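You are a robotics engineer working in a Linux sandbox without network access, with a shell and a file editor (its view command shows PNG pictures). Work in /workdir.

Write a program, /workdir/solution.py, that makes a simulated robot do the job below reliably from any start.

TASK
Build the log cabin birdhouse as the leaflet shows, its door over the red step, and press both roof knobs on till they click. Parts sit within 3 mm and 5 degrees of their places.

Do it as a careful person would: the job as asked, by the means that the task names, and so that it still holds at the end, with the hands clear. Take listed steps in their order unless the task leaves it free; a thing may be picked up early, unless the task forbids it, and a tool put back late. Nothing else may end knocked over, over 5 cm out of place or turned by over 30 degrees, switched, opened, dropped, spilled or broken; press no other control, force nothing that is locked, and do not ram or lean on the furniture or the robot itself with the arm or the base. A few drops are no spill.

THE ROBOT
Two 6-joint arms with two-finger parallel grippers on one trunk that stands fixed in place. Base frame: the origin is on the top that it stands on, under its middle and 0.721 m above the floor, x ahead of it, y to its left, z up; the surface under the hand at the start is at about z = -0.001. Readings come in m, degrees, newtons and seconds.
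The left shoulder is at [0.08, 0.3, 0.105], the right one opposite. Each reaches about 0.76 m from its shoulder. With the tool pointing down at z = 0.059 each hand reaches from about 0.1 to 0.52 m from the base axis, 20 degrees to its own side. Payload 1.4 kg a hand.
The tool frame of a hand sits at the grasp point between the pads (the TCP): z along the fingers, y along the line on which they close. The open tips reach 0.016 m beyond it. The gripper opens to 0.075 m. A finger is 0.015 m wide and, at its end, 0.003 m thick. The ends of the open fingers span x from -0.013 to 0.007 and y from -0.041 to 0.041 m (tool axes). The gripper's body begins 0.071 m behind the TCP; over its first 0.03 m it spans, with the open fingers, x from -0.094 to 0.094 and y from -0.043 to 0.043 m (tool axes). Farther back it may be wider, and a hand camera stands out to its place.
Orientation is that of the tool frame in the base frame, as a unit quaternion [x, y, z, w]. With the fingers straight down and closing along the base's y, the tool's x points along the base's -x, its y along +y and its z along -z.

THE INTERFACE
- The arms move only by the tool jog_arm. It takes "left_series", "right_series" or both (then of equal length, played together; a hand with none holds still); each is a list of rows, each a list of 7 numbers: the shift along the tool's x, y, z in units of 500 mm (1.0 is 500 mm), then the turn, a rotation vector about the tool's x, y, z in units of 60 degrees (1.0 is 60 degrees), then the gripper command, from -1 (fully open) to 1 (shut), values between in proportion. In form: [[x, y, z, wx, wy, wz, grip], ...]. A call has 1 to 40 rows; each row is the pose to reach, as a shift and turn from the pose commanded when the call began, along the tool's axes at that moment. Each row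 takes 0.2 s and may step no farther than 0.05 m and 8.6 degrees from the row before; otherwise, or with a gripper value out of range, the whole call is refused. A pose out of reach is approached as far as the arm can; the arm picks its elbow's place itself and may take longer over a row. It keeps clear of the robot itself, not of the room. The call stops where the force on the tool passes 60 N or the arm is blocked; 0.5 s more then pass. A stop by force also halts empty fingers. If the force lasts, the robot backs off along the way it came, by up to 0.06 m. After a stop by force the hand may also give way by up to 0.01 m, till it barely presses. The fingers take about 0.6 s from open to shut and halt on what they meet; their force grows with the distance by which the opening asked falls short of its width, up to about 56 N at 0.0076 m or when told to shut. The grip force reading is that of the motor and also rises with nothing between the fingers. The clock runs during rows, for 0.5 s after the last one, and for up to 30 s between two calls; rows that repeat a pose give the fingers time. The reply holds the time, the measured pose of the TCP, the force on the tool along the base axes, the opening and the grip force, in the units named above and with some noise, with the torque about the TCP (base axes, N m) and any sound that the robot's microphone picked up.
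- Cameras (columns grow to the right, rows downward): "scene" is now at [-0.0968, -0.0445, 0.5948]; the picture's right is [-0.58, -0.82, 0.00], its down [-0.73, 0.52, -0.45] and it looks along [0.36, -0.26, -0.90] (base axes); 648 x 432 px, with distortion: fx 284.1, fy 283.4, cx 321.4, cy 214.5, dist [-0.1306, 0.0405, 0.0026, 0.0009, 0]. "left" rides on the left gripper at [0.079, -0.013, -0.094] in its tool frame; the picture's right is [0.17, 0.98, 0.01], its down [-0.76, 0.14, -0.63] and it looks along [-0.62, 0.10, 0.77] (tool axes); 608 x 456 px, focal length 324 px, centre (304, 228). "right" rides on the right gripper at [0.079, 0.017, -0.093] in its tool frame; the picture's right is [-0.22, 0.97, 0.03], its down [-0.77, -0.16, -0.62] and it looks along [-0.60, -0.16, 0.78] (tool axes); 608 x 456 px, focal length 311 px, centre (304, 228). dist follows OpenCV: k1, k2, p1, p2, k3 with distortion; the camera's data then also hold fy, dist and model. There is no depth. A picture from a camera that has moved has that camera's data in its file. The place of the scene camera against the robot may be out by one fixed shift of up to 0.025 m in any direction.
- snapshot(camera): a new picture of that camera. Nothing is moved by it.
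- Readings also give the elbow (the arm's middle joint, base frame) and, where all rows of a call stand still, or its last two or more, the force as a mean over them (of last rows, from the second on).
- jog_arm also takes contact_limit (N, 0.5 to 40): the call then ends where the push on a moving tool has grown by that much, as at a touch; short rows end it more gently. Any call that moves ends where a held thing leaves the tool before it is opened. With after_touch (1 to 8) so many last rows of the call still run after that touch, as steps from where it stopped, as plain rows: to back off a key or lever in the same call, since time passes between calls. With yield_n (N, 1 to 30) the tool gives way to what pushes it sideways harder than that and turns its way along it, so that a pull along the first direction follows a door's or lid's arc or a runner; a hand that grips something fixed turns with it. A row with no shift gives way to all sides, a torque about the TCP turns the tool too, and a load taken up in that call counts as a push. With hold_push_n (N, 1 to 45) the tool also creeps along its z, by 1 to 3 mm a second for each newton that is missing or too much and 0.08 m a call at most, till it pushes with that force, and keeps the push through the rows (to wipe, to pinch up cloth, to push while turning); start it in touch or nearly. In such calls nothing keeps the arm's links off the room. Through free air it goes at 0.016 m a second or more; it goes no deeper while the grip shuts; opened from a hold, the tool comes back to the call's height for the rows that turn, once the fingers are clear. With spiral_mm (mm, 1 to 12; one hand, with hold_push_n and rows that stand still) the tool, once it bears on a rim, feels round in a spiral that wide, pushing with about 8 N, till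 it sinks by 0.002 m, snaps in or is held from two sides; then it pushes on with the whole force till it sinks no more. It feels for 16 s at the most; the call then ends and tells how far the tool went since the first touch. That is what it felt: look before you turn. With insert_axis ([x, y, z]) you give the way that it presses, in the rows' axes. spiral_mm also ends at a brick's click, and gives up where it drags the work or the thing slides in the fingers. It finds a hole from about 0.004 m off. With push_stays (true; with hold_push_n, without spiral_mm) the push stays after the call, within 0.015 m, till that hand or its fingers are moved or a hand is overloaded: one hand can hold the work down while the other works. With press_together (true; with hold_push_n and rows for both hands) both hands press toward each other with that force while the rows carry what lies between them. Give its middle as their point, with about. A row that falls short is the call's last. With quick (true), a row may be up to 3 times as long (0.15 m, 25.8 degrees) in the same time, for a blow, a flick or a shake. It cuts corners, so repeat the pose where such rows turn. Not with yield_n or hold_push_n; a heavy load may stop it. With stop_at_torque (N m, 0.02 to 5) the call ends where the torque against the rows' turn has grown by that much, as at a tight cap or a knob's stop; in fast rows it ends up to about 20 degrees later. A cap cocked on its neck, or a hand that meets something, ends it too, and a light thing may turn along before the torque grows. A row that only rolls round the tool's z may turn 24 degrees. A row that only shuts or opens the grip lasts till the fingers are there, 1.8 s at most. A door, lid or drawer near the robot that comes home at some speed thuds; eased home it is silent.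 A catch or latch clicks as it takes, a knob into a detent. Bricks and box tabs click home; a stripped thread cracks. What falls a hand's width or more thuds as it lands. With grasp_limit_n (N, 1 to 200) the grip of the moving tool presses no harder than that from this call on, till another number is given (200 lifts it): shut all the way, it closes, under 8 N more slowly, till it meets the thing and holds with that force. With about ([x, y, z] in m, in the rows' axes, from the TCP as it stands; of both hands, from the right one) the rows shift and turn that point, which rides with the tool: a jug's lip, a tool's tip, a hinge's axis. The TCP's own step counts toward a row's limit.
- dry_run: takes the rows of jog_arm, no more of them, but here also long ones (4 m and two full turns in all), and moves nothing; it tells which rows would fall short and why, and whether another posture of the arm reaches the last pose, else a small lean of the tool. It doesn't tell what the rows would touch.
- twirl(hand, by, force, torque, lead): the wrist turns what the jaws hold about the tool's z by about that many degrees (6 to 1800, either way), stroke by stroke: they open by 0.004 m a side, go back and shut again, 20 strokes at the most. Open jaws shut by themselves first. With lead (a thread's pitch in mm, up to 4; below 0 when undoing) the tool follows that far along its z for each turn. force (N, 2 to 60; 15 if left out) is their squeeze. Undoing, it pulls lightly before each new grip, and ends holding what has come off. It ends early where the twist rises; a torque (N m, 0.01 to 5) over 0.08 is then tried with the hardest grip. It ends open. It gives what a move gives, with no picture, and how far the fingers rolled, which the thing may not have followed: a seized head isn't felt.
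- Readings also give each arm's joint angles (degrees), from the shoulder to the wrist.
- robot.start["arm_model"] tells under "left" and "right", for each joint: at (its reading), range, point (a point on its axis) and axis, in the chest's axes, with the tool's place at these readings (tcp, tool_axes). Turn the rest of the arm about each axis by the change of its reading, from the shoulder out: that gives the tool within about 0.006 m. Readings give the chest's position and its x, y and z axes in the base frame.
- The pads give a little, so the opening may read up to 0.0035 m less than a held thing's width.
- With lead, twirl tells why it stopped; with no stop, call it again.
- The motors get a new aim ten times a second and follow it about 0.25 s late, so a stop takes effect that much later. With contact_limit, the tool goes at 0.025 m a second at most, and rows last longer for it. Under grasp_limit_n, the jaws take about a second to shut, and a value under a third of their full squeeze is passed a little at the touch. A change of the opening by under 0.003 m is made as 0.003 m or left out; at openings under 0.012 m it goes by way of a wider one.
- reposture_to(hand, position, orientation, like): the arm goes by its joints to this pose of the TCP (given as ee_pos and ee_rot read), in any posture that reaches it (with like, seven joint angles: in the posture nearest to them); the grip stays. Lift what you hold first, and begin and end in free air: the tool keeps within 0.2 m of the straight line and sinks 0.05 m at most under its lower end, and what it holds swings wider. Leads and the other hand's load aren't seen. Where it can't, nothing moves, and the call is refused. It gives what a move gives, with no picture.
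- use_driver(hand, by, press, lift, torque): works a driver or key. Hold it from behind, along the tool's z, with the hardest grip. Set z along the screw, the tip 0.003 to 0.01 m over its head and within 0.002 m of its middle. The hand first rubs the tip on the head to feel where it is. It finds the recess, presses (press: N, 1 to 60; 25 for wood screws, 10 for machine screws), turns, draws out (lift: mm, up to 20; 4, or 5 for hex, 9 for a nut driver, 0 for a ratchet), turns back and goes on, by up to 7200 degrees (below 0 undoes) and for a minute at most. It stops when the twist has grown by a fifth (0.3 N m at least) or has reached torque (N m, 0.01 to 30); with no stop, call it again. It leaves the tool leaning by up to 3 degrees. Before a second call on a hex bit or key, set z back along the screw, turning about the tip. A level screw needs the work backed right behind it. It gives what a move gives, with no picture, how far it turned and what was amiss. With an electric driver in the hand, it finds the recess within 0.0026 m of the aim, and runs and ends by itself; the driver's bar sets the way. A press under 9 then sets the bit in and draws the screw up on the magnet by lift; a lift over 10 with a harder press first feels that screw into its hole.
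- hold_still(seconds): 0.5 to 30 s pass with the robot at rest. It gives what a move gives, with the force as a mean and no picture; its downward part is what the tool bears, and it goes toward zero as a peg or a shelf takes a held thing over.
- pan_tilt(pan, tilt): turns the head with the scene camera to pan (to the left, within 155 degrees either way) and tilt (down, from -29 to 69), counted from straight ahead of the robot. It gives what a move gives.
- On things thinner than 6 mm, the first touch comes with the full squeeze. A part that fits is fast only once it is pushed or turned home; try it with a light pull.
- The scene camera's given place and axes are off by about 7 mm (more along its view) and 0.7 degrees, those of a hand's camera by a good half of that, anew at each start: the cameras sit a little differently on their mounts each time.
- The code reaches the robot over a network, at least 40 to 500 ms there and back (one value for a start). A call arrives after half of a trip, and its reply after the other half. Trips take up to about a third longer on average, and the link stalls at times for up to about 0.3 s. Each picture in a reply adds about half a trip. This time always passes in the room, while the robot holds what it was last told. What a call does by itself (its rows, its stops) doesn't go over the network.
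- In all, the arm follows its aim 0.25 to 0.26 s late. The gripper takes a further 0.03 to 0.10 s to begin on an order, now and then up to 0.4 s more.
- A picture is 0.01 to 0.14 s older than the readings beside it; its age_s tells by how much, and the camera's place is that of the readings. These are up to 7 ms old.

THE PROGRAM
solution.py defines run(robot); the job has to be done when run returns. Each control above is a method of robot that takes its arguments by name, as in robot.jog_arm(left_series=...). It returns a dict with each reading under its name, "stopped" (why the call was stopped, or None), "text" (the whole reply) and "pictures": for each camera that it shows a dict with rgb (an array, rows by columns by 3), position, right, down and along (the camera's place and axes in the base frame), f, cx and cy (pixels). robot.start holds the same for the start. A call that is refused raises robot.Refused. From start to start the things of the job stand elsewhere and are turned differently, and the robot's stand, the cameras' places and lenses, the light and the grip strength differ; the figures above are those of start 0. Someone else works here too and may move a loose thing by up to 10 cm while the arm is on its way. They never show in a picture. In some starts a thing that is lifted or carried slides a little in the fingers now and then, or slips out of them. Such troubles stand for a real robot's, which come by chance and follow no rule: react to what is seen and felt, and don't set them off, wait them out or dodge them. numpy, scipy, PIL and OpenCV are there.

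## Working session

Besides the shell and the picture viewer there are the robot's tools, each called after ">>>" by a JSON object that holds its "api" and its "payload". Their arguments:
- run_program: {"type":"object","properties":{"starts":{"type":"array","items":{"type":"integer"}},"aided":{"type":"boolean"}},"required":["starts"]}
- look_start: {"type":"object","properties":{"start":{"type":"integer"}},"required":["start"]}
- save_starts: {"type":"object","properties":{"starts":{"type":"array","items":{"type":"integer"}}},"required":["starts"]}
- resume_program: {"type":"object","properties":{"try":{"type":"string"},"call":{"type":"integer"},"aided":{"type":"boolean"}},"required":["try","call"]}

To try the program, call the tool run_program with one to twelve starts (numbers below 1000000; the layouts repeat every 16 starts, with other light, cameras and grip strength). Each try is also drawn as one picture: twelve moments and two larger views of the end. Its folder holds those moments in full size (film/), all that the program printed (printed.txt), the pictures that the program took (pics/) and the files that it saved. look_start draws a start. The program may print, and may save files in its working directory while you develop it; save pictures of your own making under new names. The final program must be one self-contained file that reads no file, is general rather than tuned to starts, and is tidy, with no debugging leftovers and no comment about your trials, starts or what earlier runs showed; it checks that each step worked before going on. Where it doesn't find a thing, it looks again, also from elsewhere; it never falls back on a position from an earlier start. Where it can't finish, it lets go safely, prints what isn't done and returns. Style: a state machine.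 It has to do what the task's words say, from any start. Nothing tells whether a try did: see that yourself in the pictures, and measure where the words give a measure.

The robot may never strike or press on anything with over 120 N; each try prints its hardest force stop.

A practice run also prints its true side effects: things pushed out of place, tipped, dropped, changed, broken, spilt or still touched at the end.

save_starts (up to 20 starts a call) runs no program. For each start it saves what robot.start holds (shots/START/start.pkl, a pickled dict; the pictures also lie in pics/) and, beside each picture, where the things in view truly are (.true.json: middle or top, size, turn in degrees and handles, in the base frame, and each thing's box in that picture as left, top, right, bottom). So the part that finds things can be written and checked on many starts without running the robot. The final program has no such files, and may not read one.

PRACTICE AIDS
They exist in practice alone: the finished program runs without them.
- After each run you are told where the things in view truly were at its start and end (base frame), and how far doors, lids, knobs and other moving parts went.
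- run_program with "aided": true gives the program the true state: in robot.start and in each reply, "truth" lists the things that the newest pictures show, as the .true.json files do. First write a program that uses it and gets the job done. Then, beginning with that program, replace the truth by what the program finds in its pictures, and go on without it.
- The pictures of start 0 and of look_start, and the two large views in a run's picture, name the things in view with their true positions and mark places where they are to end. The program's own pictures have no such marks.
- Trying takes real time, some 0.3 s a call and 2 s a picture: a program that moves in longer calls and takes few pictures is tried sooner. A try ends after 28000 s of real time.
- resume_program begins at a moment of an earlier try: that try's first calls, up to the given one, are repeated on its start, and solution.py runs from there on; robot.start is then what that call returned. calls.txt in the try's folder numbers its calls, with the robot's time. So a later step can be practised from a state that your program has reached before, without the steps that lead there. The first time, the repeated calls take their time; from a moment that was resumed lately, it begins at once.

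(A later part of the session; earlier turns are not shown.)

View /workdir/v/a.png

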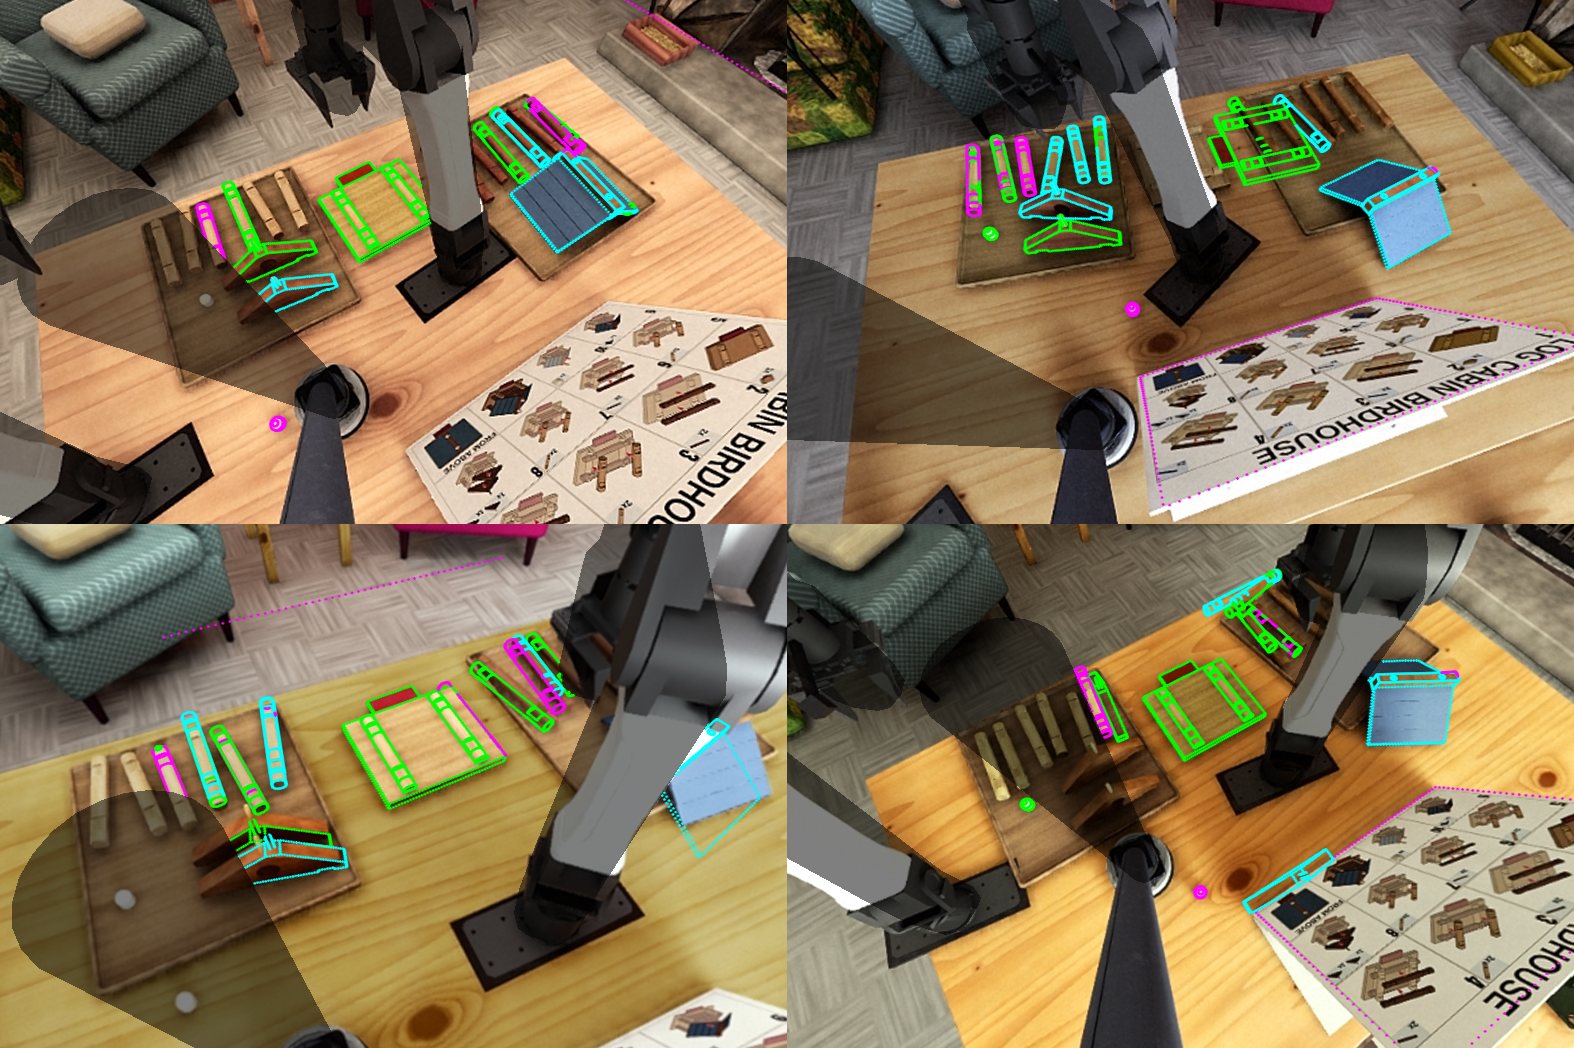

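```bash
cd /workdir && wc -l m/*.py && cat build.py && cat m/a_math.py m/b_shapes.py
```

```text
  127 m/a_math.py
  248 m/b_shapes.py
  211 m/c_vision.py
  163 m/d_map.py
   62 m/d_plan.py
  256 m/e_arm.py
   85 m/f_find.py
  310 m/g_task.py
   49 m/z_dev.py
 1511 total
import glob,sys,re
final='final' in sys.argv
src=''
for f in sorted(glob.glob('/workdir/m/[a-y]_*.py')): src+=open(f).read()
if final: src=''.join(l for l in src.splitlines(True) if not l.rstrip().endswith('#dev'))
else:
    src+=open('/workdir/m/z_dev.py').read()
    for a in sys.argv[1:]:
        if '=' in a: src+=a+'\n'
open('/workdir/solution.py','w').write(src);compile(src,'solution.py','exec');print(len(src.splitlines()),'lines')
"""Builds the log cabin birdhouse.

The parts are found by fitting their edges to the pictures.  One Kalman filter holds the poses
of all parts together with the errors of the arms and cameras, so every look also calibrates
the robot.  A state machine (class Builder) fetches, seats and checks one part after another.

Poses are 4 x 4 matrices in metres; the world frame is the base frame with z = 0 on the table.
Angles are in degrees, except in twists (x, y, z and a rotation vector in radians).
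"""
import itertools

import cv2
import numpy as np
from scipy.spatial import ConvexHull
from scipy.spatial.transform import Rotation

MM = 0.001
X, Y, Z = 0, 1, 2


# ------------------------------------------------------------------------------------ poses

def frame(rotation=np.eye(3), position=(0, 0, 0)):
    pose = np.eye(4)
    pose[:3, :3], pose[:3, 3] = rotation, position
    return pose


def shift(x=0.0, y=0.0, z=0.0):
    return frame(position=(x, y, z))


def turn(axis, degrees):
    pose = np.eye(4)
    i, j, angle = (axis + 1) % 3, (axis + 2) % 3, np.radians(degrees)
    pose[i, i] = pose[j, j] = np.cos(angle)
    pose[j, i] = np.sin(angle)
    pose[i, j] = -pose[j, i]
    return pose


def inverse(pose):
    return frame(pose[:3, :3].T, -pose[:3, 3] @ pose[:3, :3])


def transform(pose, points):
    return points @ pose[:3, :3].T + pose[:3, 3]


def from_twist(twist):
    return frame(cv2.Rodrigues(np.array(twist[3:], float))[0], twist[:3])


def to_twist(pose):
    return np.r_[pose[:3, 3], Rotation.from_matrix(pose[:3, :3]).as_rotvec()]


def spread(millimetres, degrees):
    """Six standard deviations of a twist; each argument is one number or three."""
    return np.r_[np.ones(3) * millimetres * MM, np.ones(3) * np.radians(degrees)]


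def heading(pose):
    return np.degrees(np.arctan2(pose[1, 0], pose[0, 0]))


def lean(pose):
    """Angle between the z axis of a pose and that of its parent frame."""
    return np.degrees(np.arccos(np.clip(pose[2, 2], -1, 1)))


def norm(vectors):
    return np.linalg.norm(vectors, axis=-1)


# ------------------------------------------------------------------------------- kinematics

JOINT_LOW = np.array([-148, -88, 2, -88, 2, -118.0])
JOINT_HIGH = np.array([173, 118, 175, 88, 178, 118.0])
SHOULDER = {"left": np.array([0.06, 0.3, 0.105]), "right": np.array([0.06, -0.3, 0.105])}
MIRROR = {"left": -1, "right": 1}
WRIST_TO_TCP = np.array([0.044, 0, 0.1663])
TOOL_DOWN = turn(Y, 180)


def link_frames(side, q):
    """Frames at the shoulder, the elbow, the two wrist joints and the TCP."""
    m = MIRROR[side]
    shoulder = shift(*SHOULDER[side]) @ turn(Z, m * q[0]) @ shift(0.02) @ turn(Y, q[1])
    elbow = shoulder @ shift(z=0.264) @ turn(Y, q[2])
    wrist = elbow @ shift(-0.06, 0, 0.245) @ turn(Y, q[3])
    hand = wrist @ shift(z=0.074) @ turn(X, m * (q[4] - 90)) @ turn(Z, m * q[5])
    return shoulder, elbow, wrist, hand, hand @ shift(*WRIST_TO_TCP)


def forward(side, q):
    return link_frames(side, q)[-1]


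def solve_joints(side, pose):
    """Elbow-up joint angles for a tool pose, or None if it is too far away."""
    m = MIRROR[side]
    hand = transform(pose, -WRIST_TO_TCP) - SHOULDER[side]
    azimuth = np.degrees(np.arctan2(hand[1], hand[0]))
    r = (turn(Z, -azimuth) @ pose)[:3, :3]
    pitch = np.arctan2(r[0, 2], r[2, 2]) % (2 * np.pi)
    sideways, roll = np.degrees([np.arcsin(np.clip(-r[1, 2], -1, 1)), np.arctan2(r[1, 0], r[1, 1])])
    out = np.hypot(hand[0], hand[1]) - 0.02 - 0.074 * np.sin(pitch)
    up = hand[2] - 0.074 * np.cos(pitch)
    upper, fore = 0.264, np.hypot(0.245, 0.06)
    cosine = (out ** 2 + up ** 2 - upper ** 2 - fore ** 2) / (2 * upper * fore)
    if abs(cosine) > 1:
        return None
    bend = np.arccos(cosine)
    shoulder = np.arctan2(out, up) - np.arctan2(fore * np.sin(bend), upper + fore * cosine)
    elbow = bend + np.arctan2(0.06, 0.245)
    return np.array([m * azimuth, *np.degrees([shoulder, elbow, pitch - shoulder - elbow]),
                     90 + m * sideways, m * roll])


def gravity_torques(side, q):
    """Rough torques (N m) of the arm's own weight about its three pitch joints."""
    shoulder, elbow, wrist, hand, tool = (f[:3, 3] for f in link_frames(side, q))
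    outward = turn(Z, MIRROR[side] * q[0])[:3, 0]
    masses = [(1.5, (shoulder + elbow) / 2), (1.0, (elbow + wrist) / 2), (1.2, (wrist + hand + tool) / 3)]
    return np.array([sum(9.81 * mass * (centre - pivot) @ outward for mass, centre in masses[i:])
                     for i, pivot in enumerate((shoulder, elbow, wrist))])


# ----------------------------------------------------------------------------------- shapes

RING = 24


def circle(radius, count=RING):
    angles = (np.arange(count) + 0.5) * 2 * np.pi / count
    return radius * np.c_[np.cos(angles), np.sin(angles)]


def placed(section, axis, level):
    """The corners of a flat figure, set at that level along an axis."""
    return np.insert(np.array(section, float), axis, level, axis=1)


def closed(corners):
    return np.vstack([corners, corners[:1]])


class Shape:
    """Edges and convex solids of a rigid thing: given in millimetres, kept in metres."""

    def __init__(self):
        self.points, self.directions = np.zeros((0, 3)), np.zeros((0, 3))
        self.rings, self.ring_axes = np.zeros((0, RING, 3)), np.zeros((0, 3))
        self.hulls, self.planes = [], []
        self.clouds = {}

    def edge(self, corners, step=3.0):
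        corners = np.array(corners, float)
        legs = np.diff(corners, axis=0)
        ends = np.cumsum(norm(legs))
        count = max(1, round(ends[-1] / step))
        way = (np.arange(count) + 0.5) * ends[-1] / count
        leg = np.searchsorted(ends, way)
        along = legs[leg] / norm(legs[leg])[:, None]
        self.points = np.vstack([self.points, (corners[leg + 1] - along * (ends[leg] - way)[:, None]) * MM])
        self.directions = np.vstack([self.directions, along])

    def solid(self, corners):
        hull = ConvexHull(np.array(corners, float) * MM)
        planes = hull.equations[np.unique(hull.equations.round(5), axis=0, return_index=True)[1]]
        self.hulls.append(hull)
        self.planes.append(planes + [0, 0, 0, 0.25 * MM])

    def block(self, low, high):
        self.solid(list(itertools.product(*zip(low, high))))

    def prism(self, section, axis, low, high, step=3.0):
        """A solid with sharp edges."""
        faces = placed(section, axis, low), placed(section, axis, high)
        self.solid(np.vstack(faces))
        for pair in zip(*faces):
            self.edge(pair, step)
        for face in faces:
            for pair in zip(face, closed(face)[1:]):
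                self.edge(pair, step)

    def rod(self, section, axis, low, high, step=3.5):
        """A round solid, whose outline depends on the point of view."""
        self.solid(np.vstack([placed(section, axis, low), placed(section, axis, high)]))
        count = max(1, round((high - low) / step))
        levels = low + (np.arange(count) + 0.5) * (high - low) / count
        self.rings = np.vstack([self.rings, [placed(section, axis, level) * MM for level in levels]])
        self.ring_axes = np.vstack([self.ring_axes, np.tile(np.eye(3)[axis], (count, 1))])

    def include(self, other, pose):
        self.points = np.vstack([self.points, transform(pose, other.points)])
        self.directions = np.vstack([self.directions, other.directions @ pose[:3, :3].T])
        self.rings = np.vstack([self.rings, transform(pose, other.rings)])
        self.ring_axes = np.vstack([self.ring_axes, other.ring_axes @ pose[:3, :3].T])
        for hull in other.hulls:
            self.solid(transform(pose, hull.points) / MM)

    def edges(self, eye):
        """Points and directions of the edges and outlines as seen from the eye."""
        rays, axes = self.rings - eye, self.ring_axes[:, None]
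        rays -= axes * (rays * axes).sum(2, keepdims=True)
        middle = rays.mean(1, keepdims=True)
        angles = np.arctan2((rays * np.cross(axes, middle)).sum(2), (rays * middle).sum(2))
        rows = np.arange(len(rays))
        outlines = [self.rings[rows, angles.argmin(1)], self.rings[rows, angles.argmax(1)]]
        return np.vstack([self.points, *outlines]), np.vstack([self.directions, self.ring_axes, self.ring_axes])

    def hides(self, points, eye):
        hidden = np.zeros(len(points), bool)
        for planes in self.planes:
            at_point, at_eye = points @ planes[:, :3].T + planes[:, 3], planes[:, :3] @ eye + planes[:, 3]
            open_ = np.flatnonzero(~((at_point > 0) & (at_eye > 0)).any(1) & ~hidden)
            at_point = at_point[open_]
            crossing = at_point / (at_point - at_eye + 1e-12)
            hidden[open_] = np.where(at_point > 0, crossing, 0).max(1) < np.where(at_eye > 0, crossing, 1).min(1)
        return hidden

    def cloud(self, spacing):
        """Points all over the surface, about so far apart."""
        if spacing not in self.clouds:
            points = []
            for hull in self.hulls:
                for a, b, c in hull.points[hull.simplices]:
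                    n, m = (int(norm(v) / spacing * 1.5) + 2 for v in (b - a, c - a))
                    u, v = np.meshgrid(np.linspace(0, 1, n), np.linspace(0, 1, m))
                    inside = u + v <= 1 + 1e-9
                    points += [a + np.outer(u[inside], b - a) + np.outer(v[inside], c - a),
                               np.linspace(b, c, max(n, m))]
            points = np.vstack(points)
            self.clouds[spacing] = points[np.unique((points / spacing).round(), axis=0, return_index=True)[1]]
        return self.clouds[spacing]


def log_shape(half, notch, bottom=-10.0, r=10.7, side=9.85, top=9.7, flat=4.9, gap=10.5):
    """Origin in the middle, x along the log; the notches face up and down."""
    shape = Shape()
    full = np.clip(circle(r), [-side, max(bottom, -top)], [side, top])
    thin = np.clip(full, [-side, -flat], [side, flat])
    width = np.sqrt(r ** 2 - flat ** 2)
    cuts = [-half, -notch - gap, -notch + gap, notch - gap, notch + gap, half]
    for i in range(5):
        shape.rod(thin if i % 2 else full, X, cuts[i], cuts[i + 1])
    for x in (-half, half):
        shape.edge(closed(placed(full, X, x)), 2)
    for up in (1, -1) if bottom < -flat else (1,):
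        arch = np.vstack([(width, flat), full[full[:, 1] > flat], (-width, flat)]) * [1, up]
        for x in cuts[1:5]:
            shape.edge(placed(arch, X, x), 2)
            shape.edge(placed(arch[[0, -1]], X, x), 2)
        for start, y in itertools.product((1, 3), (-width, width)):
            shape.edge([(cuts[start], y, up * flat), (cuts[start + 1], y, up * flat)], 3.5)
    return shape


def floor_shape(px=94.6, py=79.6, pz=15.2, sx=39.6, sy=111.5, sz=10.8, lx=58, lz=15.5, half=71.8, notch=45, z0=2.8, **log):
    """Origin on the table under the plate's middle; the red step lies toward -y."""
    shape = Shape()
    shape.prism([(-px, -py), (px, -py), (px, py), (-px, py)], Z, z0, pz, 4.5)
    shape.prism([(-sx, -sy), (sx, -sy), (sx, -py), (-sx, -py)], Z, z0, sz, 4.5)
    for x in (-lx, lx):
        shape.include(log_shape(half, notch, pz - lz, **log), shift(x * MM, 0, lz * MM) @ turn(Z, 90))
    return shape


def gable_shape(hx=84.9, t=9.9, h0=13.7, ax=9, h1=63, pr=3.1, ph=96, tip=1.8, cone=3, nd=4.9):
    """Origin in the middle of the underside, x along the gable."""
    shape = Shape()
    wall = [(hx, h0), (ax, h1), (-ax, h1), (-hx, h0)]
    feet = [(-hx, -68.5), (-47.5, 47.5), (68.5, hx)]
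    shape.solid(np.vstack([placed(wall + [(-hx, nd), (hx, nd)], Y, y) for y in (-t, t)]))
    for left, right in feet:
        shape.block((left, -t, 0), (right, t, nd + 1))
    underside = [corner for a, b in feet for corner in ((a, nd), (a, 0), (b, 0), (b, nd))][1:-1]
    faces = [placed(wall + underside, Y, y) for y in (-t, t)]
    for pair in zip(*faces):
        shape.edge(pair, 2.5)
    for face in faces:
        for pair in zip(face, closed(face)[1:]):
            shape.edge(pair, 3.5)
    shape.rod(circle(pr), Z, h1, ph - cone, 2)
    shape.rod(circle((pr + tip) / 2), Z, ph - cone, ph, 3)
    return shape


def door_shape(dr=14, dz=31, t=9.9):
    """The rim of the door on both faces of a gable."""
    shape = Shape()
    for y in (-t, t):
        shape.edge(closed(placed(circle(dr) + [0, dz], Y, y)), 3)
    return shape


def roof_shape(bl=74, bw=9.1, bh=22, hx=45, hr=4.15, pl=74.5, iz=14.9, uz=21.2, ey=99, ez=72.6, fy=97.4, fz=79):
    """Origin in the middle of the ridge's top, x along the ridge."""
    shape = Shape()
    shape.prism([(-bw, -bh), (bw, -bh), (bw, 0), (-bw, 0)], X, -bl, bl, 2.5)
    for side in (-1, 1):
        shape.prism([(side * bw, -iz), (side * ey, -ez), (side * fy, -fz), (side * bw, -uz)], X, -pl, pl, 6)
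        shape.edge(closed(placed(circle(hr) + [side * hx, 0], Z, 0)), 1.2)
    return shape


def knob_shape(r=9.1, h=20, r2=4.1, h2=13):
    """Origin in the middle of the underside, where the hole is."""
    shape = Shape()
    shape.rod(circle(r), Z, 0, h2, 1.5)
    shape.solid(np.vstack([placed(circle(r), Z, h2), placed(circle(r2), Z, h)]))
    for radius, z in ((r, 0), (r, h2), (r2, h)):
        shape.edge(closed(placed(circle(radius), Z, z)), 2)
    return shape


FINGER_SECTIONS = [(15.8, -5.2, 5.1, 2.5), (9.6, -12, 7.1, 2.5), (-13.4, -28.4, 7, 6.5), (-43.4, -47.8, 10.3, 15.7)]


def finger_shape(sections=FINGER_SECTIONS):
    """One finger in the tool's axes, with its pad on y = 0; sections are z, x from, x to, thickness."""
    shape = Shape()
    rims = [np.array([(back, 0, z), (front, 0, z), (front, thick, z), (back, 0.6 * thick, z)])
            for z, back, front, thick in sections]
    shape.edge(rims[0][:3], 2)
    for near, far in zip(rims, rims[1:]):
        shape.solid(np.vstack([near, far]))
        for pair in zip(near[:3], far[:3]):
            shape.edge(pair, 2)
    shape.solid([(x, y, z) for z, back in ((-43, -48), (-60, -90), (-71, -90))
                 for x in (back, 10) for y in (0, 17 if z > -50 else 26)])
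    return shape


def hand_shape(opening, finger):
    """Both fingers at that opening (m) and the gripper's body."""
    shape = Shape()
    for side in (-1, 1):
        shape.include(finger, shift(y=side * opening / 2) @ np.diag([1, side, 1, 1]))
    shape.block((-90, -45, -85), (6, 45, -66))
    shape.block((-78, -34, -200), (-10, 34, -85))
    return shape


def peg_shape():
    """The end of a gable's peg that stands out of the ridge; origin on the ridge."""
    shape = Shape()
    shape.rod(circle(3.1), Z, 0, 8, 0.8)
    shape.rod(circle(2.5), Z, 8, 11, 1.5)
    shape.edge(closed(placed(circle(1.8), Z, 11)), 1.5)
    return shape


def leaflet_shape():
    """Origin under the middle of the lower edge, which runs along y; the sheet leans toward -x."""
    shape = Shape()
    corners = np.array([(0, 210, 2), (0, -210, 2), (-153, -210, 254), (-153, 210, 254)])
    shape.solid(np.vstack([corners, corners - [3, 0, 1]]))
    shape.edge(closed(corners), 8)
    return shape


def camera_shape():
    """A hand camera on its bracket, in the tool's axes."""
    shape = Shape()
    shape.block((60, -38, -118), (96, 38, -76))
    shape.block((-10, -20, -125), (60, 20, -95))
    return shape


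FINGER = finger_shape()
WIDE_FINGER = finger_shape([(z + 2 * (z > 10), back - 2, front + 2, thick + 3)
                            for z, back, front, thick in FINGER_SECTIONS])
```

```bash
cd /workdir && cat m/c_vision.py m/d_map.py
```

```text
# ----------------------------------------------------------------------------------- vision

CONTRAST = np.array([[1 / 3, 1.5, 0], [1 / 3, -1.5, 1], [1 / 3, 0, -1]], np.float32)
BINS = 12
PAINTS = {
    "red": lambda r, g, b: r - g > 0.95,
    "blue": lambda r, g, b: b - r > 0.15,
    "white": lambda r, g, b: (np.abs(r - b) < 0.38) & (np.abs(r - g) < 0.25) & (g > 4.6),
    "wood": lambda r, g, b: (r - b > 0.2) & (r - g < 1.05),
    "ruddy": lambda r, g, b: (r - g > 0.33) & (r - g < 1.1),
}


def camera_pose(data):
    u, _, vt = np.linalg.svd(np.array([data["right"], data["down"], data["along"]]).T)
    return frame(u @ vt, data["position"])


def sample(image, pixels):
    pixels = pixels.astype(np.float32)
    return cv2.remap(image, pixels[..., 0], pixels[..., 1], cv2.INTER_LINEAR, borderMode=cv2.BORDER_REPLICATE)


class Picture:
    """A picture without distortion, with the means to measure edges in it."""

    def __init__(self, data):
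        self.rgb, self.focal = data["rgb"], data["f"]
        self.centre = np.array([data["cx"], data["cy"]]) - 0.5
        self.blind = np.zeros(self.rgb.shape[:2], bool)
        if np.any(data.get("dist", 0)):
            self.straighten(data)
        self.size = np.array(self.blind.shape[::-1])
        self.smooth = cv2.GaussianBlur(self.rgb.astype(np.float32), (0, 0), 0.7)
        self.tones = np.log(self.smooth + 25) @ CONTRAST
        self.maps = {}

    def straighten(self, data):
        lens = np.array([[self.focal, 0, self.centre[0]], [0, data["fy"], self.centre[1]], [0, 0, 1]])
        size = (1.4 * np.array(self.rgb.shape[1::-1])).astype(int)
        self.focal, self.centre = 1.25 * self.focal, size / 2
        plain = np.array([[self.focal, 0, self.centre[0]], [0, self.focal, self.centre[1]], [0, 0, 1]])
        maps = cv2.initUndistortRectifyMap(lens, np.array(data["dist"], float), None, plain,
                                           tuple(size), cv2.CV_32FC1)
        self.blind = cv2.remap(np.ones(self.rgb.shape[:2], np.uint8), *maps, cv2.INTER_NEAREST) == 0
        self.rgb = cv2.remap(self.rgb, *maps, cv2.INTER_CUBIC, borderMode=cv2.BORDER_REPLICATE)

    def cover(self, corners):
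        """Marks the picture of a convex solid (corners in the camera's frame) as showing nothing."""
        pixels = self.project(corners[corners[:, 2] > 0.02])
        if len(pixels) > 2:
            mask = cv2.fillConvexPoly(self.blind.astype(np.uint8), cv2.convexHull(pixels.astype(np.int32)), 1)
            self.blind = mask > 0

    def painted(self, pixels, paint):
        """For each pixel: 1 if it has that sort of colour, 0 if not, 0.5 if it shows nothing."""
        if paint not in self.maps:
            red, green, blue = np.moveaxis(np.log(self.smooth + 10), 2, 0)
            shares = np.where(self.blind, 0.5, PAINTS[paint](red, green, blue))
            self.maps[paint] = np.pad(shares.astype(np.float32), 1, constant_values=0.5)
        spot = np.clip(pixels + 1.5, 0, self.size + 1).astype(int)
        return self.maps[paint][spot[..., 1], spot[..., 0]]

    def project(self, points):
        return points[..., :2] / np.maximum(points[..., 2:], 1e-3) * self.focal + self.centre

    def rays(self, pixels):
        return np.insert((pixels - self.centre) / self.focal, 2, 1, axis=-1)

    def contains(self, pixels):
        inside = ((pixels > 3) & (pixels < self.size - 4)).all(-1)
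        column, row = np.moveaxis(np.where(inside[..., None], pixels, 0).astype(int), -1, 0)
        return inside & ~self.blind[row, column]

    def edges_across(self, pixels, normals, reach):
        """Offsets (px) and strengths of the four clearest edges along each normal."""
        steps = np.arange(-reach - 2, reach + 2.1, 0.5)
        line = pixels[:, None] + steps[:, None] * normals[:, None]
        along = (normals[:, ::-1] * [1, -1])[:, None]
        profile = sum(sample(self.smooth, line + k * along) for k in (-1.5, 0, 1.5)) / 3
        slope = (profile[:, 3:] - profile[:, :-3]) / (profile.mean(1, keepdims=True) + 25)
        strength = norm(slope @ CONTRAST) / 1.5
        before, peak, after = strength[:, :-2], strength[:, 1:-1], strength[:, 2:]
        offsets = steps[2:-3] + 0.25 + 0.25 * (before - after) / np.minimum(before - 2 * peak + after, -1e-9)
        peak = np.where((peak > before) & (peak >= after), peak, 0)
        best = np.argsort(-peak, 1)[:, :4]
        return np.take_along_axis(offsets, best, 1).clip(-99, 99), np.take_along_axis(peak, best, 1)

    def edge_score(self, pixels, normals, slack):
        """For each pixel: how clear an edge with that normal lies within slack pixels (0 to 1)."""
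        if slack not in self.maps:
            self.maps[slack] = self.edge_maps(slack)
        direction = np.round(np.arctan2(normals[..., 1], normals[..., 0]) / np.pi * BINS).astype(int) % BINS
        spot = np.clip(pixels + 1.5, 0, self.size + 1).astype(int)
        return self.maps[slack][direction, spot[..., 1], spot[..., 0]]

    def edge_maps(self, slack):
        channels = cv2.GaussianBlur(self.tones, (0, 0), 0.5)
        gx, gy = (cv2.Sobel(channels, cv2.CV_32F, *order) / 8 for order in ((1, 0), (0, 1)))
        a, b = (gx * gx - gy * gy).sum(2), 2 * (gx * gy).sum(2)
        direction, power = np.arctan2(b, a) / 2, np.hypot(a, b)
        clarity = power / (power + 0.02 ** 2 + (1.2 * cv2.blur(np.sqrt(power), (9, 9))) ** 2)
        maps = []
        for k in range(BINS):
            layer = clarity * np.square(np.square(np.square(np.cos(direction - np.float32(k * np.pi / BINS)))))
            layer = cv2.blur(cv2.dilate(layer, np.ones((2 * slack + 1,) * 2)), (slack + 1 | 1,) * 2)
            layer[self.blind] = 0.2
            maps.append(np.pad(layer, 1, constant_values=0.2))
        return np.array(maps)


class Outline:
    """The edge points of a shape that a camera can see; poses are relative to the camera."""

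    def __init__(self, picture, shape, pose, screens=(), whole=False):
        self.picture = picture
        points, directions = shape.edges(inverse(pose)[:3, 3])
        seen = transform(pose, points)
        keep = np.flatnonzero((seen[:, 2] > 0.02) & (whole or picture.contains(picture.project(seen))))
        for screen, screen_pose in [(shape, pose), *screens]:
            back = inverse(screen_pose)
            keep = keep[~screen.hides(transform(back, seen[keep]), back[:3, 3])]
        pixels = picture.project(seen[keep])
        along = picture.project(seen[keep] + 1e-4 * directions[keep] @ pose[:3, :3].T) - pixels
        broadside = norm(along) * seen[keep, 2] / picture.focal > 0.25e-4
        self.index, self.pixels, along = keep[broadside], pixels[broadside], along[broadside]
        self.points = points[self.index]
        self.normals = along[:, ::-1] * [-1, 1] / norm(along)[:, None]

    def __len__(self):
        return len(self.points)

    def jacobian(self, pose):
        """How far each point moves along its normal (px) for a twist of the pose."""
        seen = transform(pose, self.points)
        pull = np.c_[self.normals, -(self.normals * seen[:, :2]).sum(1) / seen[:, 2]]
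        pull = pull * self.picture.focal / seen[:, 2:] @ pose[:3, :3]
        return np.c_[pull, np.cross(self.points, pull)]


class Fit:
    """Moves a shape from a first pose onto the edges in a picture, held by a prior.

    Leaves the pose, the share of its edge points that were found (score), and the information
    matrix and gradient of the picture alone.
    """

    STAGES = ((9, 4.0), (6, 2.2), (4, 1.3), (3, 0.8))
    FEWEST_POINTS = 12

    def __init__(self, picture, shape, pose, prior_pose, covariance, screens=(), reach=9):
        self.pose, self.score, self.count = pose, 0.0, 0
        prior, back = np.linalg.inv(covariance), inverse(prior_pose)
        for stage_reach, blur in self.STAGES:
            if stage_reach > max(reach, 4):
                continue
            self.outline = outline = Outline(picture, shape, self.pose, screens)
            if len(outline) < self.FEWEST_POINTS:
                return
            offsets, strengths = picture.edges_across(outline.pixels, outline.normals, stage_reach)
            clarity = strengths ** 2 / (strengths ** 2 + 0.03 ** 2)
            for _ in range(5):
                moved = picture.project(transform(self.pose, outline.points)) - outline.pixels
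                errors = offsets - (moved * outline.normals).sum(1, keepdims=True)
                shares = clarity * np.exp(-errors ** 2 / (2 * blur ** 2))
                total = shares.sum(1)
                self.errors, self.weights = (shares * errors).sum(1) / (total + 1e-9), total / (total + 0.15)
                jacobian = outline.jacobian(self.pose)
                weighted = jacobian.T * self.weights / (2 * blur) ** 2
                self.information, gradient = weighted @ jacobian, weighted @ self.errors
                step = np.linalg.solve(self.information + prior, gradient - prior @ to_twist(back @ self.pose))
                self.pose, self.gradient = self.pose @ from_twist(step), gradient - self.information @ step
        self.score, self.count = self.weights.mean(), len(outline)


def locate(picture, shape, pose, covariance, screens=()):
    """The best fit of a shape among the poses that the covariance allows."""
    outline = Outline(picture, shape, pose, screens)
    starts, reach = [pose], 4
    if len(outline) >= Fit.FEWEST_POINTS:
        few = slice(None, None, 1 + len(outline) // 160)
        points, pixels, normals = outline.points[few], outline.pixels[few], outline.normals[few]
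        root = np.linalg.cholesky(covariance)
        moves = np.array([picture.project(transform(pose @ from_twist(0.01 * column), points)) - pixels
                          for column in root.T]).reshape(6, -1) / 0.01
        modes, sizes, _ = np.linalg.svd(moves / np.sqrt(len(points)), full_matrices=False)
        reach = 4 * sizes[0]
        if sizes[0] > 1.5:
            pitch = 2
            while np.prod(2 * (2.8 * sizes // pitch) + 1) > 20000:
                pitch += 1
            axes = [np.arange(-n, n + 1) * pitch / size for n, size in zip(2.8 * sizes // pitch, sizes)]
            grid = np.stack(np.meshgrid(*axes), -1).reshape(-1, 6)
            grid = grid[norm(grid) < 3.6]
            tried = (grid @ modes.T @ moves).astype(np.float32).reshape(len(grid), -1, 2) + pixels
            scores = picture.edge_score(tried, normals, pitch // 2).mean(1) - 0.003 * norm(grid) ** 2
            starts, reach = [], 2 * pitch + 2
            while len(starts) < 4 and scores.max() > 0:
                best = grid[scores.argmax()]
                starts.append(pose @ from_twist(root @ modes @ best))
                scores[norm((grid - best) * sizes) < 1.8 * pitch] = 0
    fits = [Fit(picture, shape, start, pose, covariance, screens, reach) for start in starts or [pose]]
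    prior = np.linalg.inv(covariance)

    def merit(fit):
        away = to_twist(inverse(pose) @ fit.pose)
        return fit.score - 0.004 * away @ prior @ away

    return max(fits, key=merit)


# -------------------------------------------------------------------------------------- map

class Belief:
    """A Kalman filter over the errors of all poses, kept in one block for each key."""

    def __init__(self):
        self.mean, self.covariance, self.blocks = np.zeros(0), np.zeros((0, 0)), {}

    def __getitem__(self, key):
        return self.mean[self.blocks[key]]

    def reset(self, key, sigmas):
        if key not in self.blocks:
            self.blocks[key] = slice(len(self.mean), len(self.mean) + len(sigmas))
            self.mean, self.covariance = (np.pad(a, (0, len(sigmas))) for a in (self.mean, self.covariance))
        self.fade(key, sigmas, 0)

    def fade(self, key, sigmas, keep):
        """Keeps only that share of what is known about a block."""
        block = self.blocks[key]
        self.mean[block] *= keep
        self.covariance[block] *= keep
        self.covariance[:, block] *= keep
        self.loosen(key, sigmas * np.sqrt(1 - keep ** 2))

    def loosen(self, key, sigmas):
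        block = self.blocks[key]
        self.covariance[block, block] += np.diag(sigmas ** 2)

    def linearise(self, body, viewer):
        """The body's pose in the viewer's frame, the errors it depends on, and its Jacobian."""
        def relative():
            return inverse(viewer.pose()) @ body.pose()

        keys = set(body.keys()) ^ set(viewer.keys())
        index = np.sort(np.r_[tuple(self.blocks[key] for key in keys)])
        pose, columns = relative(), []
        for i in index:
            self.mean[i] += 1e-6
            change = inverse(pose) @ relative()
            self.mean[i] -= 1e-6
            columns.append([*change[:3, 3], change[2, 1], change[0, 2], change[1, 0]])
        return pose, index, np.array(columns).T / 1e-6

    def predict(self, body, viewer):
        pose, index, jacobian = self.linearise(body, viewer)
        return pose, jacobian @ self.covariance[np.ix_(index, index)] @ jacobian.T

    def fuse(self, body, viewer, fit, noise):
        start = self.mean.copy()
        for _ in range(2):
            pose, index, jacobian = self.linearise(body, viewer)
            residual = to_twist(inverse(fit.pose) @ pose) + jacobian @ (start - self.mean)[index]
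            cross = self.covariance[:, index] @ jacobian.T
            gain = cross @ np.linalg.inv(np.eye(6) + fit.information @ (jacobian @ cross[index] + noise))
            self.mean = start + gain @ (fit.gradient - fit.information @ residual)
        self.covariance -= gain @ fit.information @ cross.T
        self.covariance = (self.covariance + self.covariance.T) / 2


class World:
    """The root of all frames."""

    def pose(self):
        return np.eye(4)

    def keys(self):
        return []


WORLD = World()


class Body:
    """A frame that is fixed to a parent, up to an error that the belief estimates."""

    def __init__(self, belief, parent, nominal, sigmas, kind=None):
        self.belief, self.kind = belief, kind
        self.attach(parent, nominal, sigmas)

    def attach(self, parent, nominal, sigmas):
        self.parent, self.nominal = parent, nominal
        self.belief.reset(self, sigmas)

    def loosen(self, sigmas):
        self.belief.loosen(self, sigmas)

    def local(self):
        return self.nominal @ from_twist(self.belief[self])

    def pose(self):
        return self.parent.pose() @ self.local()

    def keys(self):
        return [self] + self.parent.keys()

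    def position(self):
        return self.pose()[:3, 3]


class View:
    """One picture from a camera, through which bodies are measured."""

    GOOD_SCORE = 0.6
    SLACK = np.diag(spread(0.7, 0.4) ** 2)

    def __init__(self, data, camera, bodies, hand=None):
        self.picture, self.camera, self.bodies, self.hand = Picture(data), camera, bodies, hand
        self.belief = camera.belief

    def screens(self, skip):
        """Shapes and poses of what may stand between the camera and the bodies to be skipped."""
        back = inverse(self.camera.pose())
        near = [body for body in self.bodies if body not in skip
                and norm(body.position() - skip[0].position()) < 0.3]
        screens = [(body.kind.shape, back @ body.pose()) for body in near]
        return screens + ([(self.hand, inverse(self.camera.local()))] if self.hand else [])

    def measure(self, body, shape=None, screens=None, floor=spread(0.12, 0.12), stretch=0.003):
        """Fits a body and updates the belief; None if the picture doesn't show it there."""
        pose, covariance = self.belief.predict(body, self.camera)
        screens = self.screens([body]) if screens is None else screens
        fit = locate(self.picture, shape or body.kind.shape, pose, 1.5 * covariance + self.SLACK, screens)
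        change = to_twist(inverse(pose) @ fit.pose)
        ray = np.r_[inverse(fit.pose)[:3, 3] * stretch, 0, 0, 0]
        noise = np.diag(floor ** 2) + np.outer(ray, ray)
        pull = fit.gradient + fit.information @ change if fit.count else change  #dev
        trace_fit(self, body, shape or body.kind.shape, pose, covariance, fit, screens)  #dev
        if fit.score < self.GOOD_SCORE:
            return None
        scatter = np.linalg.inv(fit.information + np.linalg.inv(self.SLACK))
        if change @ np.linalg.solve(covariance + noise + scatter, change) > 25:
            dbg('   surprise', name_of(body), change * U)  #dev
            body.loosen(np.abs(change) * [1, 1, body.parent is not WORLD, 1, 1, 1])
        self.belief.fuse(body, self.camera, fit, noise)
        return fit


class Relief:
    """The heights of everything on the table, for planning moves."""

    CELL = 0.002
    CORNER = np.array([-0.6, -1.05])
    CELLS = np.array([700, 1000])

    def __init__(self, clouds):
        points = np.vstack(clouds)
        self.heights = np.zeros(self.CELLS, np.float32)
        np.maximum.at(self.heights, self.cells(points), points[:, 2])
        self.widened = {}

    def cells(self, points):
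        cell = np.clip(((points[..., :2] - self.CORNER) / self.CELL).astype(int), 0, self.CELLS - 1)
        return cell[..., 0], cell[..., 1]

    def gap(self, points, margin):
        """The least height of the points over what lies within the margin of them."""
        if margin not in self.widened:
            size = 2 * round(margin / self.CELL) + 1
            self.widened[margin] = cv2.dilate(self.heights, cv2.getStructuringElement(cv2.MORPH_ELLIPSE, (size, size)))
        return (points[..., 2] - self.widened[margin][self.cells(points)]).min()
```

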